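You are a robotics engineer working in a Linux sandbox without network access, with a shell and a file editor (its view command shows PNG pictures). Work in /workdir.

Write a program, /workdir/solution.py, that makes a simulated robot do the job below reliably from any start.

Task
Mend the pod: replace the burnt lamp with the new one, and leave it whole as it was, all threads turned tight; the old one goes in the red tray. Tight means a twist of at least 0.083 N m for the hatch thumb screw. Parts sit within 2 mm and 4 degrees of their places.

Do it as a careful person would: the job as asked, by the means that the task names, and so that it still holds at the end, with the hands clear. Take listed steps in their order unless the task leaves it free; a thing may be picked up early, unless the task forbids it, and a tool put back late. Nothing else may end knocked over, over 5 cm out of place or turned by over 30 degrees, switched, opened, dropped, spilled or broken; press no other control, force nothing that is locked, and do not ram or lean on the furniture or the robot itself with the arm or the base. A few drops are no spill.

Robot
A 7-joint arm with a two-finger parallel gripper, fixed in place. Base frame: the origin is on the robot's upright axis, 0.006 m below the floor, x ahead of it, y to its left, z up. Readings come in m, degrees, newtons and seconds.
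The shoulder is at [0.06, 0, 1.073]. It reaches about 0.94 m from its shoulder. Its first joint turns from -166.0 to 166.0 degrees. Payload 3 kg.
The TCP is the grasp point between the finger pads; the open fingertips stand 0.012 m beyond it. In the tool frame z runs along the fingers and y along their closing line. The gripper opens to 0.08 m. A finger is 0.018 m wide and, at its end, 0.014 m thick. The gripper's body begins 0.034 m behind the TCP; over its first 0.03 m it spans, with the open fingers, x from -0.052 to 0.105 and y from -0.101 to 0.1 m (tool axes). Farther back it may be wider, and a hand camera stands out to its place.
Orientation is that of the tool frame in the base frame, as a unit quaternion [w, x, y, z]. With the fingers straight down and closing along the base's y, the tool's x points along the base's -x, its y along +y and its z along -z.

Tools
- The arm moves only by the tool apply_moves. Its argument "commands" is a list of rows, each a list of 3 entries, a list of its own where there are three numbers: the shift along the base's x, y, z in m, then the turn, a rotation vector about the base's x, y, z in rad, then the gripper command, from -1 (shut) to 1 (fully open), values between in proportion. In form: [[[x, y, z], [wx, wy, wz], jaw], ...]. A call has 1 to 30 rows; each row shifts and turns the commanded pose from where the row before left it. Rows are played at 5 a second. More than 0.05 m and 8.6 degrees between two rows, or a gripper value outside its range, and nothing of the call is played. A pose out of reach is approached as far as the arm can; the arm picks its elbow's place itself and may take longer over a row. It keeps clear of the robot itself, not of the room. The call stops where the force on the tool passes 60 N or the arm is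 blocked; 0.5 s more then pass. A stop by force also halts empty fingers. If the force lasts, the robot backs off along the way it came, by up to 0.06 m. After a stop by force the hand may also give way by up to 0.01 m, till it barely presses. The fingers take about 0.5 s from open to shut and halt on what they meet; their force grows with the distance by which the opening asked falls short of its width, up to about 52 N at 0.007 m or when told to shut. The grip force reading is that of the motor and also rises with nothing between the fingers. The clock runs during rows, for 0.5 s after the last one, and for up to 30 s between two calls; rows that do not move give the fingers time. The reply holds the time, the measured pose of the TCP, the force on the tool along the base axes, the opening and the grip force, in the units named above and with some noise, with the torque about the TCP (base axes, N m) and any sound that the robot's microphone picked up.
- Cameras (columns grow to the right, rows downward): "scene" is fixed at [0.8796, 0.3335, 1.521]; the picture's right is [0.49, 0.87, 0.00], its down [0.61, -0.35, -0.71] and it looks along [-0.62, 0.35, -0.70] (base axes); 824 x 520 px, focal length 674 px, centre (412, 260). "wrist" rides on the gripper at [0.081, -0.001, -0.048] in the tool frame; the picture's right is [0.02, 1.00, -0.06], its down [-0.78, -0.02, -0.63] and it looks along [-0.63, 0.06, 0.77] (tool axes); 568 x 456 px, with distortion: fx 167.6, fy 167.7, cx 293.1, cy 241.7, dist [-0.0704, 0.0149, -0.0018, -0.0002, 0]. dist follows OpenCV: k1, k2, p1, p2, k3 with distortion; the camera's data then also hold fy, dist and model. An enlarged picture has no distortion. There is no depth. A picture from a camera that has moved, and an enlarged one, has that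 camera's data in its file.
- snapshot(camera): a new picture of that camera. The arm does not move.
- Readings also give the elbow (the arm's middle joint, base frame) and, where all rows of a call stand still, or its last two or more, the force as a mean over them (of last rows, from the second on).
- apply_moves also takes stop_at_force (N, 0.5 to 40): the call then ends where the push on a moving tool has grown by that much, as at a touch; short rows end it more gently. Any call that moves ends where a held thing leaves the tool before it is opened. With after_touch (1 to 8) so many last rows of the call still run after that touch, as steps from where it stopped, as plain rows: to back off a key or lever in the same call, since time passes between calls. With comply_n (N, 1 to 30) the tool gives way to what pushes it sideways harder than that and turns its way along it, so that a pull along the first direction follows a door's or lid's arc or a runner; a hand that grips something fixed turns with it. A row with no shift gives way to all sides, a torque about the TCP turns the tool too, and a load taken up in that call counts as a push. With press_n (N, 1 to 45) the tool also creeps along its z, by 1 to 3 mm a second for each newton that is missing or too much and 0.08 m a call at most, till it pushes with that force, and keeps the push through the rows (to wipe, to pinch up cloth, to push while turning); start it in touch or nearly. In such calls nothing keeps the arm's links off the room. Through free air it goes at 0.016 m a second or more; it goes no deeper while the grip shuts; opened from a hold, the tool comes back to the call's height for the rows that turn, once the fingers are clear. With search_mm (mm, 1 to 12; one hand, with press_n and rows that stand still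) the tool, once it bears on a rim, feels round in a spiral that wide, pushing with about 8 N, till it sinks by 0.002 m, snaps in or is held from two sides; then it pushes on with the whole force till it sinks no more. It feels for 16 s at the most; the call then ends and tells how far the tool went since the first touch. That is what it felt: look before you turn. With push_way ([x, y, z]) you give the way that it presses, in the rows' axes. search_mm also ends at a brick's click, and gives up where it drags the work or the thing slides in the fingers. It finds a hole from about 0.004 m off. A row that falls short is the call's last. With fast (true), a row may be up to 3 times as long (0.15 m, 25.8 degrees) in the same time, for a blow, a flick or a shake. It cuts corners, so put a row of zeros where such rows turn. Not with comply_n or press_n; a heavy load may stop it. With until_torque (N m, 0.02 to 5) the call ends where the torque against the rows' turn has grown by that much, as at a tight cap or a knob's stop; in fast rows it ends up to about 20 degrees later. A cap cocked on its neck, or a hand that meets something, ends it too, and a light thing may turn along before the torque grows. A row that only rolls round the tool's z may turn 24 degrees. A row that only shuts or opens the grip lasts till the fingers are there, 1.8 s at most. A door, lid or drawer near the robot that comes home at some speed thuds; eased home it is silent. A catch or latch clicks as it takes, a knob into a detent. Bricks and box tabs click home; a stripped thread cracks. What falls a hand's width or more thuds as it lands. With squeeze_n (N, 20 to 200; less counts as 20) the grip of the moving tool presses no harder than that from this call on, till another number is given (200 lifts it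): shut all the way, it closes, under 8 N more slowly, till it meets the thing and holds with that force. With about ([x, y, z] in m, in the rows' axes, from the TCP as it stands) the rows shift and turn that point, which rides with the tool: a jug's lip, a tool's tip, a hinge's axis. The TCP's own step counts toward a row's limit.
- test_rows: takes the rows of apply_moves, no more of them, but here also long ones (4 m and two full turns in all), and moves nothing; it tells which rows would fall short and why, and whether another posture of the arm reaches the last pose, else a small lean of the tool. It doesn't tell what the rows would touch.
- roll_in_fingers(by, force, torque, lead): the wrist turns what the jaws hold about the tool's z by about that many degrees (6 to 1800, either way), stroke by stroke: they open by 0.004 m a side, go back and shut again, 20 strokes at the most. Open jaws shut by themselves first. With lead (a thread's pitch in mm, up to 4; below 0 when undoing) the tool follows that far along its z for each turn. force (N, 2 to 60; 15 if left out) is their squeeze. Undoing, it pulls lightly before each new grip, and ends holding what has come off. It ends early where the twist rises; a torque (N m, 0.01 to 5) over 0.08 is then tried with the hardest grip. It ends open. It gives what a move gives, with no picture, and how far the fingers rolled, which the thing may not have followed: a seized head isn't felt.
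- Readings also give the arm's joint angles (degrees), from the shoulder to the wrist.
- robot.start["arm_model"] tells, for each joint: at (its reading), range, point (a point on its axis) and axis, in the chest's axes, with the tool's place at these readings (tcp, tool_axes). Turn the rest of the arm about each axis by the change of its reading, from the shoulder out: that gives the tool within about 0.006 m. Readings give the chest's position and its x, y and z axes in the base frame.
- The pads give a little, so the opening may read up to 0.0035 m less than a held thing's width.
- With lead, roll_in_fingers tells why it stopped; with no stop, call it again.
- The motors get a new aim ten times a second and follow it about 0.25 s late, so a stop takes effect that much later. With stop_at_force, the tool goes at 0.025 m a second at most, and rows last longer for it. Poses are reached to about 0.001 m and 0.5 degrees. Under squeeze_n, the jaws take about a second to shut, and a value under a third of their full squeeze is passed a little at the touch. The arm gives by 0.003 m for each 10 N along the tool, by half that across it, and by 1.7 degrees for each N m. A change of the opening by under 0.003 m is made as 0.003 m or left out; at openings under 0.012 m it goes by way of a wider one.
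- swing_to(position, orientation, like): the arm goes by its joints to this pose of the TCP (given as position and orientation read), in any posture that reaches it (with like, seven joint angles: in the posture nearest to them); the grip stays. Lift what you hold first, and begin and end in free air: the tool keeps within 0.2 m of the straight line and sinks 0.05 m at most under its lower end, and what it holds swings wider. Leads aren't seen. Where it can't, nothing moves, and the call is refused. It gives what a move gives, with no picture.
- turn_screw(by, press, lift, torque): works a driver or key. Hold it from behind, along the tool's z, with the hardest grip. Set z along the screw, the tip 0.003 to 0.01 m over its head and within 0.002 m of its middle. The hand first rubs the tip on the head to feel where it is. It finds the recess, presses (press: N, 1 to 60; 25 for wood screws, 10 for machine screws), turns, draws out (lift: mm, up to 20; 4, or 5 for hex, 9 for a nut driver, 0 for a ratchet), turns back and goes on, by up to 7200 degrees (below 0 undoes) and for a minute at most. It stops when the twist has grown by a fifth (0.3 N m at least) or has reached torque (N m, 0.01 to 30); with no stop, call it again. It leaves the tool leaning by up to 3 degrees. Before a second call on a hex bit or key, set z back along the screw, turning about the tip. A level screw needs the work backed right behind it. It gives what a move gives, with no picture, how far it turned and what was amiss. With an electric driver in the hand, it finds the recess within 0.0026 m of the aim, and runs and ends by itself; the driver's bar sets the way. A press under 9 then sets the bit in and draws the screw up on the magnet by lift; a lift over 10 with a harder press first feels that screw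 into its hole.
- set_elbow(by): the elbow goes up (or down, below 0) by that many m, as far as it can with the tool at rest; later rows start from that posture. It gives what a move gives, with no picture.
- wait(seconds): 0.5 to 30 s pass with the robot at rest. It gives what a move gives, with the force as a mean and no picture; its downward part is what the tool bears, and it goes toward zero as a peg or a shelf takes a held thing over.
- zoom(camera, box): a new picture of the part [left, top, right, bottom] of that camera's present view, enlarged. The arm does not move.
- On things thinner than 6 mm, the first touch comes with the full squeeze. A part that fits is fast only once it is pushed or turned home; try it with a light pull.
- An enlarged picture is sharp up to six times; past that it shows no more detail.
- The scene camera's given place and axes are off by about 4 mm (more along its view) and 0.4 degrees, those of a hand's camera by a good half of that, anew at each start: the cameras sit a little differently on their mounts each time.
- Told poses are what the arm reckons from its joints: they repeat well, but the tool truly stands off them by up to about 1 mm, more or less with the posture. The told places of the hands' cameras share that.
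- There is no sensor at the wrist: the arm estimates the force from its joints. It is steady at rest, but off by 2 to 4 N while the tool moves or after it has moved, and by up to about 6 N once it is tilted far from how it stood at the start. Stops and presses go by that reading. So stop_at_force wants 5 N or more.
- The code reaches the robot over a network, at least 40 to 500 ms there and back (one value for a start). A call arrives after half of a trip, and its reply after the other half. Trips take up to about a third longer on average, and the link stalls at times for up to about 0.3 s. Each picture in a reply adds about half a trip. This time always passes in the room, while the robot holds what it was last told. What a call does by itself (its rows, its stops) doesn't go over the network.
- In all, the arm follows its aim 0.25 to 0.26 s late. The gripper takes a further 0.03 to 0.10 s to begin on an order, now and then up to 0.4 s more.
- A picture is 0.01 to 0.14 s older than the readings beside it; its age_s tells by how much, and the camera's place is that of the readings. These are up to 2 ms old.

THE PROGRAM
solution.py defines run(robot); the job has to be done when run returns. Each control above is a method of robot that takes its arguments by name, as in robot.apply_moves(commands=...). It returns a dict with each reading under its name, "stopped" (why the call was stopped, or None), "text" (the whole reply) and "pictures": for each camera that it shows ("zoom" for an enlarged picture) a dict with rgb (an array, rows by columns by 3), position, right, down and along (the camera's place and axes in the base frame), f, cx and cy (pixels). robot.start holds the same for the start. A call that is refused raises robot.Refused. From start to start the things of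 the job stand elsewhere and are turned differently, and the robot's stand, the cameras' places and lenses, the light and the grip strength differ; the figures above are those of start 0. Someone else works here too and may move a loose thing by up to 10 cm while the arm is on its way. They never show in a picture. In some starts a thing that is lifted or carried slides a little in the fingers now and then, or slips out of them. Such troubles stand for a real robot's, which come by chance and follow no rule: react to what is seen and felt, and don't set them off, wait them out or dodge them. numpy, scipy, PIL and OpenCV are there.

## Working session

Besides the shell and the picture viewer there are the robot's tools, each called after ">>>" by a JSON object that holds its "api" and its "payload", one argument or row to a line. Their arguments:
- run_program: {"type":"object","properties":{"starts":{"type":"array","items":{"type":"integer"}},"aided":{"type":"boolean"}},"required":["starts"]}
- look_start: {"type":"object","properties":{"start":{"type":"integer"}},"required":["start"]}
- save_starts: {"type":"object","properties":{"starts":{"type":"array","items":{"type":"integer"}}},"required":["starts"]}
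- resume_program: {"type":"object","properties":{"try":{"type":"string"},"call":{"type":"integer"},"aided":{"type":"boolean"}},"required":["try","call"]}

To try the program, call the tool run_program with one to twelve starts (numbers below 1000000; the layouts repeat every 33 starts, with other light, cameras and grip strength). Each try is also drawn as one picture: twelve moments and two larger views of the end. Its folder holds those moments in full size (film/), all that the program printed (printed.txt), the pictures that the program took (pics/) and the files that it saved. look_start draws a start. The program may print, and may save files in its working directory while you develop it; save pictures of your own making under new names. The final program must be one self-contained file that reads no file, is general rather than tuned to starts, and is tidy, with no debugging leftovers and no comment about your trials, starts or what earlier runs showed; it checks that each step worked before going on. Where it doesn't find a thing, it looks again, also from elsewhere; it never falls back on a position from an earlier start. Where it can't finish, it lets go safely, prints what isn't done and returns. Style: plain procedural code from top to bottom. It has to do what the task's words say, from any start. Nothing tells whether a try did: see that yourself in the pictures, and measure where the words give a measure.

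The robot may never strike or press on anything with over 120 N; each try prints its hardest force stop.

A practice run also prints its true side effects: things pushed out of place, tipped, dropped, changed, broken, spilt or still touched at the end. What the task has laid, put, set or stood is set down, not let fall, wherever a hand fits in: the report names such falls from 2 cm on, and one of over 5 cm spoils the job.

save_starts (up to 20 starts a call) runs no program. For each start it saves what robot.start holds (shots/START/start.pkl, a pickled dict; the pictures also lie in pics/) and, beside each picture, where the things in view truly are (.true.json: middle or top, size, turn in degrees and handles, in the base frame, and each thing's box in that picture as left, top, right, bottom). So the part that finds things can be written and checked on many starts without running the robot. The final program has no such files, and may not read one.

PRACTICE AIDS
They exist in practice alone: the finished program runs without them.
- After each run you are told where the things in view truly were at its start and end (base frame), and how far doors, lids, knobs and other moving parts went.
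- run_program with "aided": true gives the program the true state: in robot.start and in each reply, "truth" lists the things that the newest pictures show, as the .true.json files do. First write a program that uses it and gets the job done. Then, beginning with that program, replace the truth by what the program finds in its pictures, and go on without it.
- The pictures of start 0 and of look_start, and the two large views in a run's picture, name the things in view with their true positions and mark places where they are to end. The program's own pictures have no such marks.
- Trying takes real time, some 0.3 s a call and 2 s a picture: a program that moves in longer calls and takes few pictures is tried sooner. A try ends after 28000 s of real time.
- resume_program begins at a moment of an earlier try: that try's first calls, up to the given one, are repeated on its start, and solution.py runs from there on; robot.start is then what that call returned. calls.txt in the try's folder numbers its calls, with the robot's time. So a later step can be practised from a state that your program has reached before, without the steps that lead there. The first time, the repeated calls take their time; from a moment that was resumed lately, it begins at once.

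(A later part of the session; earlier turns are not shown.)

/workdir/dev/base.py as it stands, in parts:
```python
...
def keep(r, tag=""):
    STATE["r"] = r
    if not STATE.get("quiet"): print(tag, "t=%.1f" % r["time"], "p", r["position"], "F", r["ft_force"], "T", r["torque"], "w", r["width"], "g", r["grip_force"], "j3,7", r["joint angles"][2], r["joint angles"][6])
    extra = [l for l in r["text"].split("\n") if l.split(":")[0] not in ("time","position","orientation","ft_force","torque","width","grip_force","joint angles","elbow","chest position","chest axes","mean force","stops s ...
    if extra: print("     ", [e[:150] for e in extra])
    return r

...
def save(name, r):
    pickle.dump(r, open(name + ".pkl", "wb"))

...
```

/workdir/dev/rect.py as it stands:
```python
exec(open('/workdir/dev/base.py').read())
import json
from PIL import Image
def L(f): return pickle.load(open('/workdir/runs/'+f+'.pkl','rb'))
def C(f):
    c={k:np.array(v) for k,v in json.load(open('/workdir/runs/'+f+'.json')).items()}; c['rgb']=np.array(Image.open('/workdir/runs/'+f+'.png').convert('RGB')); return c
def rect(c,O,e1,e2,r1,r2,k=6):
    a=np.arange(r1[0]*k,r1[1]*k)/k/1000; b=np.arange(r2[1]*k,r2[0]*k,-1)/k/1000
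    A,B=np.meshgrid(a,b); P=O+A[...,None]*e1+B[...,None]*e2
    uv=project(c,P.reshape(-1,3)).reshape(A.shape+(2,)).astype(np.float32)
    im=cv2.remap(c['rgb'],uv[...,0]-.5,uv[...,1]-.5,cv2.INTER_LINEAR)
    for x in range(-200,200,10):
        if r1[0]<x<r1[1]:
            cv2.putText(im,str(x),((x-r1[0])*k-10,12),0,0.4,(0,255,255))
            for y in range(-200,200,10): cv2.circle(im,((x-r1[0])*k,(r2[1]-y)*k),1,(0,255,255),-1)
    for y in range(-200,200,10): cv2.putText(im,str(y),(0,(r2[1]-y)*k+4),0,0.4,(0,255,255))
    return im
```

View /workdir/pics/c.png

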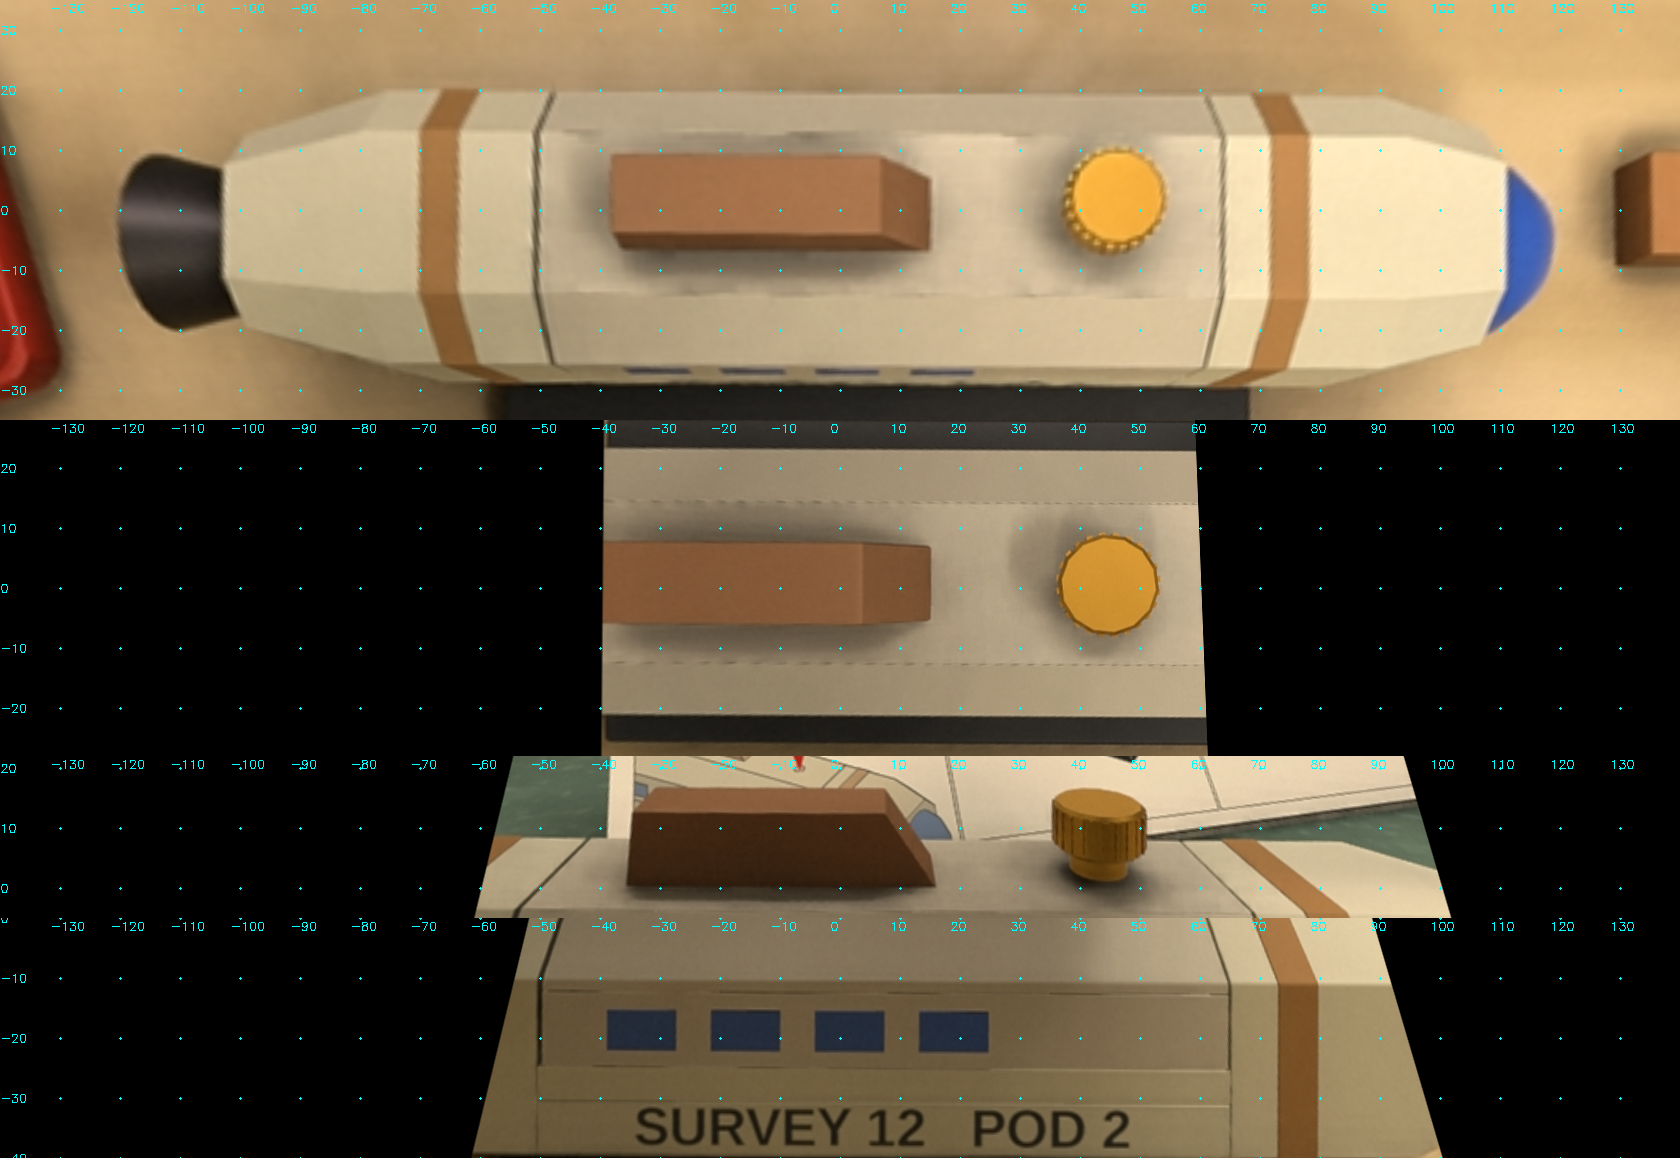

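```bash
cd /workdir; cat > dev/fit.py <<'EOF'
import numpy as np, cv2
from scipy.optimize import least_squares
from scipy.spatial.transform import Rotation as Rot
from scipy.ndimage import gaussian_filter1d

def pose(p, R=None):
    T = np.eye(4); T[:3, 3] = p
    if R is not None: T[:3, :3] = R
    return T
def turn(w): return Rot.from_rotvec(w).as_matrix()
def nudge(x): return pose(x[:3], turn(x[3:6]))
def carry(T, P): return np.asarray(P) @ T[:3, :3].T + T[:3, 3]

TINTS = {"red": (1, -1, 0), "yellow": (0.3, 0.7, -1), "green": (-1, 1, 0), "blue": (-1, 0, 1), "dark": (-0.33, -0.34, -0.33), "light": (0.33, 0.34, 0.33), "grey": (-1, 0, 1)}

def view_of(c):
    return {"T": pose(c["position"], np.c_[c["right"], c["down"], c["along"]]), "f": float(c["f"]), "c": np.array([c["cx"], c["cy"]]) - 0.5, "rgb": c["rgb"],
            "log": np.log(cv2.GaussianBlur(c["rgb"].astype(np.float32), (0, 0), 0.8) + 12)}

def pixels(view, P, mount):
    T = view["T"] @ mount
    q = (np.atleast_2d(P) - T[:3, 3]) @ T[:3, :3]
    return q[:, :2] / np.maximum(q[:, 2:], 0.005) * view["f"] + view["c"]

def outline(view, T, size, part, mount):
    tint, pts, facing = part
    P = carry(T, pts * size); C = view["T"] @ mount
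    if ((P - C[:3, 3]) @ C[:3, 2]).min() < 0.01: return None
    if facing is not None:
        d = C[:3, 3] - P.mean(0)
        if d @ T[:3, :3] @ facing < 0.25 * np.linalg.norm(d): return None
    uv = pixels(view, P, mount)
    ring = cv2.convexHull(uv.astype(np.float32), returnPoints=False)[:, 0]
    S, N = [], []
    for i, j in zip(ring, np.roll(ring, -1)):
        e = uv[j] - uv[i]; l = np.linalg.norm(e)
        if l < 1.5: continue
        n = int(np.clip(l / 6, 1, 16))
        S.append(pts[i] + (np.arange(n)[:, None] + 0.5) / n * (pts[j] - pts[i])); N += [[e[1] / l, -e[0] / l]] * n
    if not S: return None
    S, N = np.vstack(S), np.array(N)
    uv = pixels(view, carry(T, S * size), mount); h, w = view["log"].shape[:2]
    ok = (uv > 4).all(1) & (uv < [w - 5, h - 5]).all(1)
    return (S[ok], N[ok], uv[ok]) if ok.any() else None

def edges(view, T, size, parts, reach, mount):
    out = []
    for part in parts:
        o = outline(view, T, size, part, mount)
        if o is None: continue
        S, N, uv = o
        dist = np.linalg.norm(carry(T, S.mean(0)) - view["T"][:3, 3])
        k = int(max(4, reach * view["f"] / dist)) + 2
        t = np.arange(-k, k + 0.1, 0.5)
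        g = (uv[:, None] + N[:, None] * t[:, None]).astype(np.float32)
        prof = cv2.remap(view["log"], g[..., 0], g[..., 1], cv2.INTER_LINEAR, borderMode=cv2.BORDER_REPLICATE) @ np.array(TINTS[part[0]], np.float32)
        fall = -gaussian_filter1d(prof, 1.5, order=1, mode="nearest") * 6
        i = np.argmax((fall * (1 - 0.5 * (t / k) ** 2))[:, 1:-1], 1) + 1; r = np.arange(len(i))
        a, b, c = fall[r, i - 1], fall[r, i], fall[r, i + 1]
        at = t[i] + np.clip(0.25 * (a - c) / np.minimum(a - 2 * b + c, -1e-6), -0.75, 0.75)
        out.append((S, N, uv + N * at[:, None], (b > 0.08) & (np.abs(at) < k - 1), part))
    return out

def draw(view, T, size, parts, mount, reach=0.0005, k=1):
    im = cv2.resize(view["rgb"], None, fx=k, fy=k, interpolation=cv2.INTER_CUBIC)
    for S, N, Q, ok, part in edges(view, T, size, parts, reach, mount):
        uv = pixels(view, carry(T, S * size), mount); e = np.abs(((uv - Q) * N).sum(1))
        for p, o, d in zip(uv, ok, e): cv2.circle(im, (int((p[0] + .5) * k), int((p[1] + .5) * k)), 1, (0, 255, 0) if o and d < 1 else (255, 0, 255), -1)
    return im
EOF
cat > dev/shape.py <<'EOF'
exec(open('/workdir/dev/rect.py').read()); exec(open('/workdir/dev/fit.py').read())
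def box(x0,x1,y,z0,z1): return np.array([[x,s*y,z] for x in (x0,x1) for s in (-1,1) for z in (z0,z1)])/1000
def ring(x,r,z,n=24): t=np.arange(n)*2*np.pi/n; return np.c_[x+r*np.cos(t),r*np.sin(t),np.full(n,z)]/1000
def band(x0,x1,g):
    t,w,c,h=g['bt'],g['bw'],g['bc'],g['bh']
    out=[("red",np.array([[x,y,h] for x in (x0,x1) for y in (-t,t)])/1000,np.array([0,0,1.]))]
    for s in (-1,1):
        out.append(("red",np.array([[x,s*y,z] for x in (x0,x1) for y,z in ((t,h),(w,c))])/1000,np.array([0,s*.707,.707])))
        out.append(("red",np.array([[x,s*w,z] for x in (x0,x1) for z in (c,-38)])/1000,np.array([0,s,0.])))
    return out
def closed(g):
    P=[("red",np.vstack([box(g['h0'],g['h1'],g['hw'],0,0)[::2],box(g['h2'],g['h3'],g['hw2'],g['hh'],g['hh'])[::2]]),None)]
    P+=band(g['f0'],g['f1'],g)+band(g['r0'],g['r1'],g)
    for s in (-1,1):
        for i in range(4):
            x=g['w0']+i*g['wp']; P.append(("blue",np.array([[xx,s*g['wy'],z] for xx in (x,x+g['wl']) for z in (g['wz0'],g['wz1'])])/1000,np.array([0,s,0.])))
    P.append(("dark",box(g['b0'],g['b1'],g['by'],g['bz0'],g['bz1']),None))
    P.append(("yellow",np.vstack([ring(37,g['sr'],g['sz0']),ring(37,g['sr'],g['sz1']-.8),ring(37,g['sr']-.7,g['sz1'])]),None))
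    return P
def shape_fit(sets, model, g, free, reaches, cam=True, tilt=False, scale=True):
    # sets: list of dict(views,T,size,mount)
    for reach in reaches:
        parts=model(g); k=len(free) if reach<0.003 else 0
        dparts=[model({**g,n:g[n]+0.1}) for n in free[:k]]
        obs=[]
        for si,s in enumerate(sets):
            for v in s['views']:
                for S,N,Q,ok,part in edges(v,s['T'],s['size'],parts,reach,s['mount']):
                    if not ok.any(): continue
                    pi=[i for i,p in enumerate(parts) if p is part][0]; pts=part[1]; S,N,Q=S[ok],N[ok],Q[ok]
                    # which edge each sample lies on
                    d=np.linalg.norm(S[:,None]-pts[None],axis=2); D=np.linalg.norm(pts[:,None]-pts[None],axis=2)
                    ex=d[:,:,None]+d[:,None,:]-D[None]+(D[None]<1e-9); ij=ex.reshape(len(S),-1).argmin(1); i,j=ij//len(pts),ij%len(pts); r=np.arange(len(S))
                    w=(d[r,i]/D[i,j])[:,None]
                    dS=np.array([((dp[pi][1]-pts)[i]*(1-w)+(dp[pi][1]-pts)[j]*w)*10 for dp in dparts]).reshape(k,len(S),3)
                    obs.append((si,v,S,N,Q,dS))
        n=13*len(sets)+k; x=np.zeros(n)
        def res(si,v,S,N,Q,y):
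            s=sets[si]
            return ((pixels(v,carry(s['T']@nudge(y[:6]),S*(s['size']+y[12])),s['mount']@nudge(y[6:12]))-Q)*N).sum(1)
        Js=[];rs=[]
        for si,v,S,N,Q,dS in obs:
            r0=res(si,v,S,N,Q,np.zeros(13)); J=np.zeros((len(r0),n))
            for a in range(13): J[:,13*si+a]=(res(si,v,S,N,Q,np.eye(13)[a]*1e-6)-r0)/1e-6
            for a in range(k): J[:,n-k+a]=(res(si,v,S+dS[a]*0.01,N,Q,np.zeros(13))-r0)/0.01
            Js.append(J); rs.append(r0)
        J=np.vstack(Js); r=np.concatenate(rs)
        sig=np.r_[np.tile([.01]*3+[.1 if tilt else 1e-5]*2+[.1]+([.0005]*3+[.001]*3 if cam else [1e-8]*6)+[.01 if scale else 1e-7],len(sets)),np.full(k,.3)]
        for it in range(12):
            e=r+J@x; w=1/(1+(e/max(0.5,reach*1500*0.6**it))**2)
            x=-np.linalg.solve((J.T*w)@J+np.diag(1/sig**2),(J.T*w)@r)
        for si,s in enumerate(sets):
            y=x[13*si:13*si+13]; s['T']=s['T']@nudge(y[:6]); s['mount']=s['mount']@nudge(y[6:12]); s['size']+=y[12]
        for a in range(k): g[free[a]]+=x[n-k+a]
    print('n',len(r),'med',np.median(np.abs(e)),'inl',np.mean(np.abs(e)<1))
    return g
def tile(ims,cols,out='c',w=None):
    if w: ims=[cv2.resize(i,(w,int(i.shape[0]*w/i.shape[1])),interpolation=cv2.INTER_AREA) for i in ims]
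    h=max(i.shape[0] for i in ims); w=max(i.shape[1] for i in ims); W=np.zeros((h*((len(ims)+cols-1)//cols),w*cols,3),np.uint8)
    for n,i in enumerate(ims): W[n//cols*h:n//cols*h+i.shape[0],n%cols*w:n%cols*w+i.shape[1]]=i
    Image.fromarray(W).save('/workdir/pics/'+out+'.png')
EOF
cat > dev/s1.py <<'EOF'
exec(open('/workdir/dev/shape.py').read())
g=dict(h0=-42.3,h1=9,h2=-41,h3=.5,hw=6,hw2=6,hh=12.3,f0=65.3,f1=71.7,r0=-76.7,r1=-70.3,bt=13.4,bw=24,bc=-10.6,bh=.2,w0=-46,wp=17.2,wl=11.4,wy=23.9,wz0=-22.2,wz1=-15.3,b0=-83,b1=83,by=40,bz0=-72.5,bz1=-66.5,sr=7.6,sz0=4,sz1=12)
sets=[]
for n in (0,1,2,3,5,9,14,15):
    cs=[L(f'016_start{n}/{k}') for k in ('overz','v0','v1','v2','v3','v4','v5')]
    h=[t for t in cs[0]['truth'] if t['name']=='pod hatch'][0]; s=h['size'][0]/0.113
    sets.append(dict(n=n,h=h,views=[view_of(c) for c in cs],T=pose([*h['centre'][:2],h['foot_top_z'][1]-0.0123*s],turn([0,0,np.radians(h['yaw'])])),size=s,mount=np.eye(4)))
g=shape_fit(sets,closed,g,list(g),[.006,.004,.003,.0029,.0029,.002,.002,.001,.001,.0007,.0007])
print({k:round(float(v),2) for k,v in g.items()})
for s in sets:
    top=s['T'][2,3]+g['hh']/1000*s['size']
    print(s['n'],'size %.4f true %.4f'%(s['size'],s['h']['size'][0]/.113),'dxy',np.round((s['T'][:2,3]-s['h']['centre'][:2])*1e3,1),'top %.1f touch %.1f'%((top-s['h']['foot_top_z'][1])*1e3,(L(f"016_start{s['n']}/touch")[2]-top)*1e3),'yaw %.2f'%np.degrees(np.arctan2(s['T'][1,0],s['T'][0,0])),s['h']['yaw'],'mount',np.round(s['mount'][:3,3]*1e3,1),np.round(np.degrees(Rot.from_matrix(s['mount'][:3,:3]).as_rotvec()),2))
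pickle.dump((g,[{k:v for k,v in s.items() if k!='views'} for s in sets]),open('/workdir/dev/closed.pkl','wb'))
s=sets[1]; tile([draw(v,s['T'],s['size'],closed(g),s['mount']) for v in s['views'][:6]],3)
EOF
time python3 dev/s1.py
```

```text
n 10191 med 0.2840644206262175 inl 0.8801884015307624
{'h0': -43.45, 'h1': 7.92, 'h2': -42.75, 'h3': -0.51, 'hw': 6.08, 'hw2': 6.29, 'hh': 12.14, 'f0': 65.05, 'f1': 71.56, 'r0': -77.25, 'r1': -70.87, 'bt': 13.63, 'bw': 24.18, 'bc': -10.66, 'bh': 0.06, 'w0': -46.63, 'wp': 17.34, 'wl': 11.29, 'wy': 24.07, 'wz0': -22.23, 'wz1': -15.79, 'b0': -81.88, 'b1': 80.93, 'by': 40.12, 'bz0': -70.79, 'bz1': -62.14, 'sr': 7.62, 'sz0': 4.9, 'sz1': 12.28}
0 size 0.9924 true 1.0000 dxy [ 2.6 -0.5] top 0.1 touch 13.0 yaw -4.16 -4.0 mount [ 1.1 -0.1  0.7] [-0.08  0.09 -0.44]
1 size 1.0302 true 1.0442 dxy [0.7 0.1] top -0.5 touch 12.7 yaw -12.24 -12.0 mount [-1.1  0.2  0.6] [ 0.23 -0.18  0.24]
2 size 1.0057 true 1.0177 dxy [-0.4  0.3] top -0.8 touch 12.8 yaw -59.55 -60.0 mount [-0.3 -1.9 -5.1] [-0.01 -0.13 -0.24]
3 size 0.9911 true 1.0088 dxy [ 0.1 -0.4] top -0.2 touch 12.6 yaw -62.77 -63.0 mount [ 2.5 -0.7  0.9] [ 0.29 -0.13  0.  ]
5 size 1.0359 true 1.0442 dxy [2. 0.] top 0.5 touch 12.9 yaw -3.61 -3.0 mount [ 1.6 -4.4 -2. ] [-0.26 -0.28  0.36]
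9 size 0.9885 true 1.0000 dxy [ 0.5 -0.2] top -0.9 touch 12.4 yaw 14.17 14.0 mount [ 0.9 -1.5  3.7] [ 0.06 -0.21 -0.23]
14 size 1.0101 true 1.0265 dxy [ 0.3 -0.7] top -0.7 touch 12.8 yaw -9.94 -10.0 mount [-2.3 -1.2 -3.1] [ 0.12  0.17 -0.07]
15 size 1.0089 true 1.0177 dxy [ 0.2 -0.3] top -0.7 touch 12.7 yaw -55.14 -55.0 mount [-0.1  1.   1.5] [-0.12  0.14 -0.26]
real	0m9.127s
user	0m10.857s
sys	0m0.172s
```

View /workdir/pics/c.png

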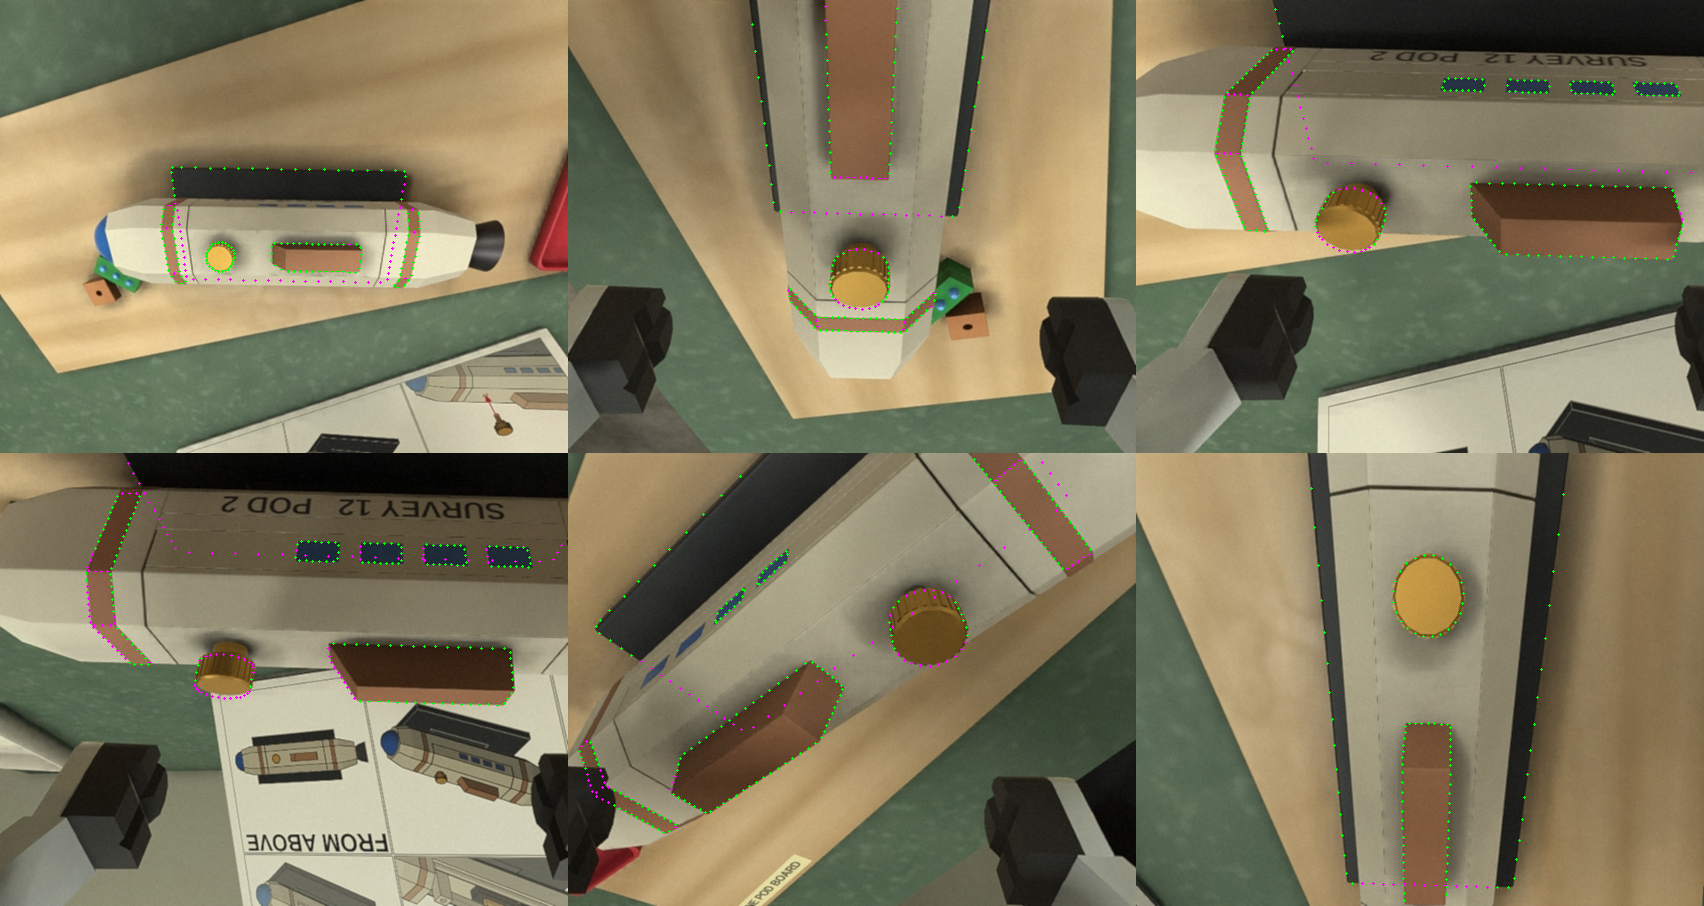

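```bash
cd /workdir; cat >> dev/shape.py <<'EOF'
def lampm(g):
    P=[("green",box(-g['l'],g['l'],g['w'],0,g['h']),None)]
    for i in (-1,0,1): P.append(("blue",np.vstack([ring(i*g['p'],g['r0'],g['h'],12),ring(i*g['p'],g['r1'],g['z1'],12),ring(i*g['p'],g['r2'],g['z2'],12)]),None))
    return P
def bay(g):
    P=band(g['f0'],g['f1'],g)+band(g['r0'],g['r1'],g)+[("dark",box(g['b0'],g['b1'],g['by'],g['bz0'],g['bz1']),None)]
    P.append(("dark",ring(g['px'],g['pr'],g['pz']),None))
    P.append(("light",box(g['px']-g['pw'],g['px']+g['pw'],g['pv'],g['pz'],g['pz'])[::2],None))
    return P
def sock(g):
    x=g['lx']
    return bay(g)+[("dark",box(x-g['kl'],x+g['kl'],g['kw'],g['kz0'],g['kz1']),None),("yellow",np.vstack([box(x-g['bl'],x+g['bl'],g['bv'],g['kz1'],g['ez1']),box(x-g['bl2'],x+g['bl2'],g['bv2'],g['ez2'],g['ez2'])[::2]]),None)]
def burnt(g):
    x=g['lx']
    return bay(g)+[("dark",box(x-g['l'],x+g['l'],g['w'],g['lz'],g['lz']+g['h']),None),("red",box(x-g['l'],x+g['l'],g['w'],g['lz'],g['lz']+g['h']),None)]
EOF
cat > dev/s2.py <<'EOF'
exec(open('/workdir/dev/shape.py').read())
G,S=pickle.load(open('/workdir/dev/closed.pkl','rb'))
g=dict(l=17.2,w=7.6,h=9.5,p=10,r0=2.7,r1=2.3,z1=11.2,r2=1.2,z2=12.4)
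sets=[]
for s in S:
    cs=[L(f"016_start{s['n']}/{k}") for k in ('l0','l1')]
    h=[t for t in cs[0]['truth'] if t['name']=='new lamp'][0]
    sets.append(dict(n=s['n'],h=h,views=[view_of(c) for c in cs],T=pose([*h['centre'][:2],h['foot_top_z'][0]],turn([0,0,np.radians(h['yaw'])])),size=s['size'],mount=s['mount'],pod=s['T']))
g=shape_fit(sets,lampm,g,list(g),[.004,.003,.003,.002,.002,.001,.001,.0007,.0007],cam=False,scale=False)
print({k:round(float(v),2) for k,v in g.items()})
for s in sets: print(s['n'],np.round((s['T'][:3,3]-[*s['h']['centre'][:2],s['h']['foot_top_z'][0]])*1e3,1), 'below hull top %.1f'%((s['pod'][2,3]-s['T'][2,3])*1e3/s['size']))
old=[s['size'] for s in sets]; shape_fit(sets,lampm,g,[],[.0007]*3,cam=False); print(np.round(np.array([s['size'] for s in sets])/old,3))
ims=[draw(v,sets[1]['T'],sets[1]['size'],lampm(g),sets[1]['mount']) for v in sets[1]['views'][:1]]
G.update(g); G.update(px=37,pr=2.5,pz=-3,pw=5.2,pv=5.2,lx=-14,lz=-22.8,kl=16,kw=6.3,kz0=-31,kz1=-22.8,bl=9.3,bv=2,ez1=-18,bl2=8,bv2=.7,ez2=-16.3)
s0=S[0]
s=dict(views=[view_of(C(f'009_start0/pics/{k}_zoom')) for k in ('065','067','068')],T=s0['T'],size=s0['size'],mount=s0['mount'])
fr=['px','pr','pz','pw','pv','lx','lz']
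shape_fit([s],burnt,G,fr,[.004,.003,.003,.002,.002,.001,.001,.0007,.0007],cam=False,scale=False); print({k:round(float(G[k]),2) for k in fr})
ims+=[draw(v,s['T'],s['size'],burnt(G),s['mount']) for v in s['views'][:2]]
s['views']=[view_of(C(f'014_start0/pics/{k}_zoom')) for k in ('105','107','109')]
fr=['kl','kw','kz0','kz1','bl','bv','ez1','bl2','bv2','ez2']
shape_fit([s],sock,G,fr,[.004,.003,.003,.002,.002,.002,.001,.001,.0007,.0007],cam=False,scale=False); print({k:round(float(G[k]),2) for k in fr}, s['T'][:3,3]-s0['T'][:3,3])
ims+=[draw(v,s['T'],s['size'],sock(G),s['mount']) for v in s['views']]
pickle.dump(G,open('/workdir/dev/geom.pkl','wb'))
tile(ims,3)
EOF
python3 dev/s2.py
```

```text
n 1623 med 0.368389754209409 inl 0.8675292667898953
{'l': 17.22, 'w': 7.57, 'h': 12.25, 'p': 10.61, 'r0': 2.65, 'r1': 2.83, 'z1': 13.94, 'r2': 1.2, 'z2': 12.4}
0 [ 2.1 -0.6  0.7] below hull top 72.9
1 [-0.7 -0.1 -0.7] below hull top 73.5
2 [-0.6  0.7 -0.7] below hull top 73.2
3 [-0.2 -0.6  0.5] below hull top 72.9
5 [ 1.7 -0.5  1.3] below hull top 81.6
9 [-0.3 -0.5 -1.6] below hull top 73.5
14 [0.3 0.  0.2] below hull top 82.0
15 [ 0.5  0.  -0.7] below hull top 73.1
n 1623 med 0.3549400980714817 inl 0.8743068391866913
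[0.997 0.999 1.003 0.999 0.996 1.003 1.003 0.997]
n 445 med 0.24378785243651682 inl 0.9258426966292135
{'px': 36.75, 'pr': 2.52, 'pz': -5.31, 'pw': 5.8, 'pv': 5.84, 'lx': -15.26, 'lz': -23.21}
n 393 med 0.37335561361095077 inl 0.8524173027989822
{'kl': 17.24, 'kw': 6.69, 'kz0': -30.66, 'kz1': -23.14, 'bl': 9.47, 'bv': 1.74, 'ez1': -18.83, 'bl2': 7.88, 'bv2': 0.3, 'ez2': -16.68} [ 8.40742298e-04 -8.67878165e-06 -3.79913630e-04]
```

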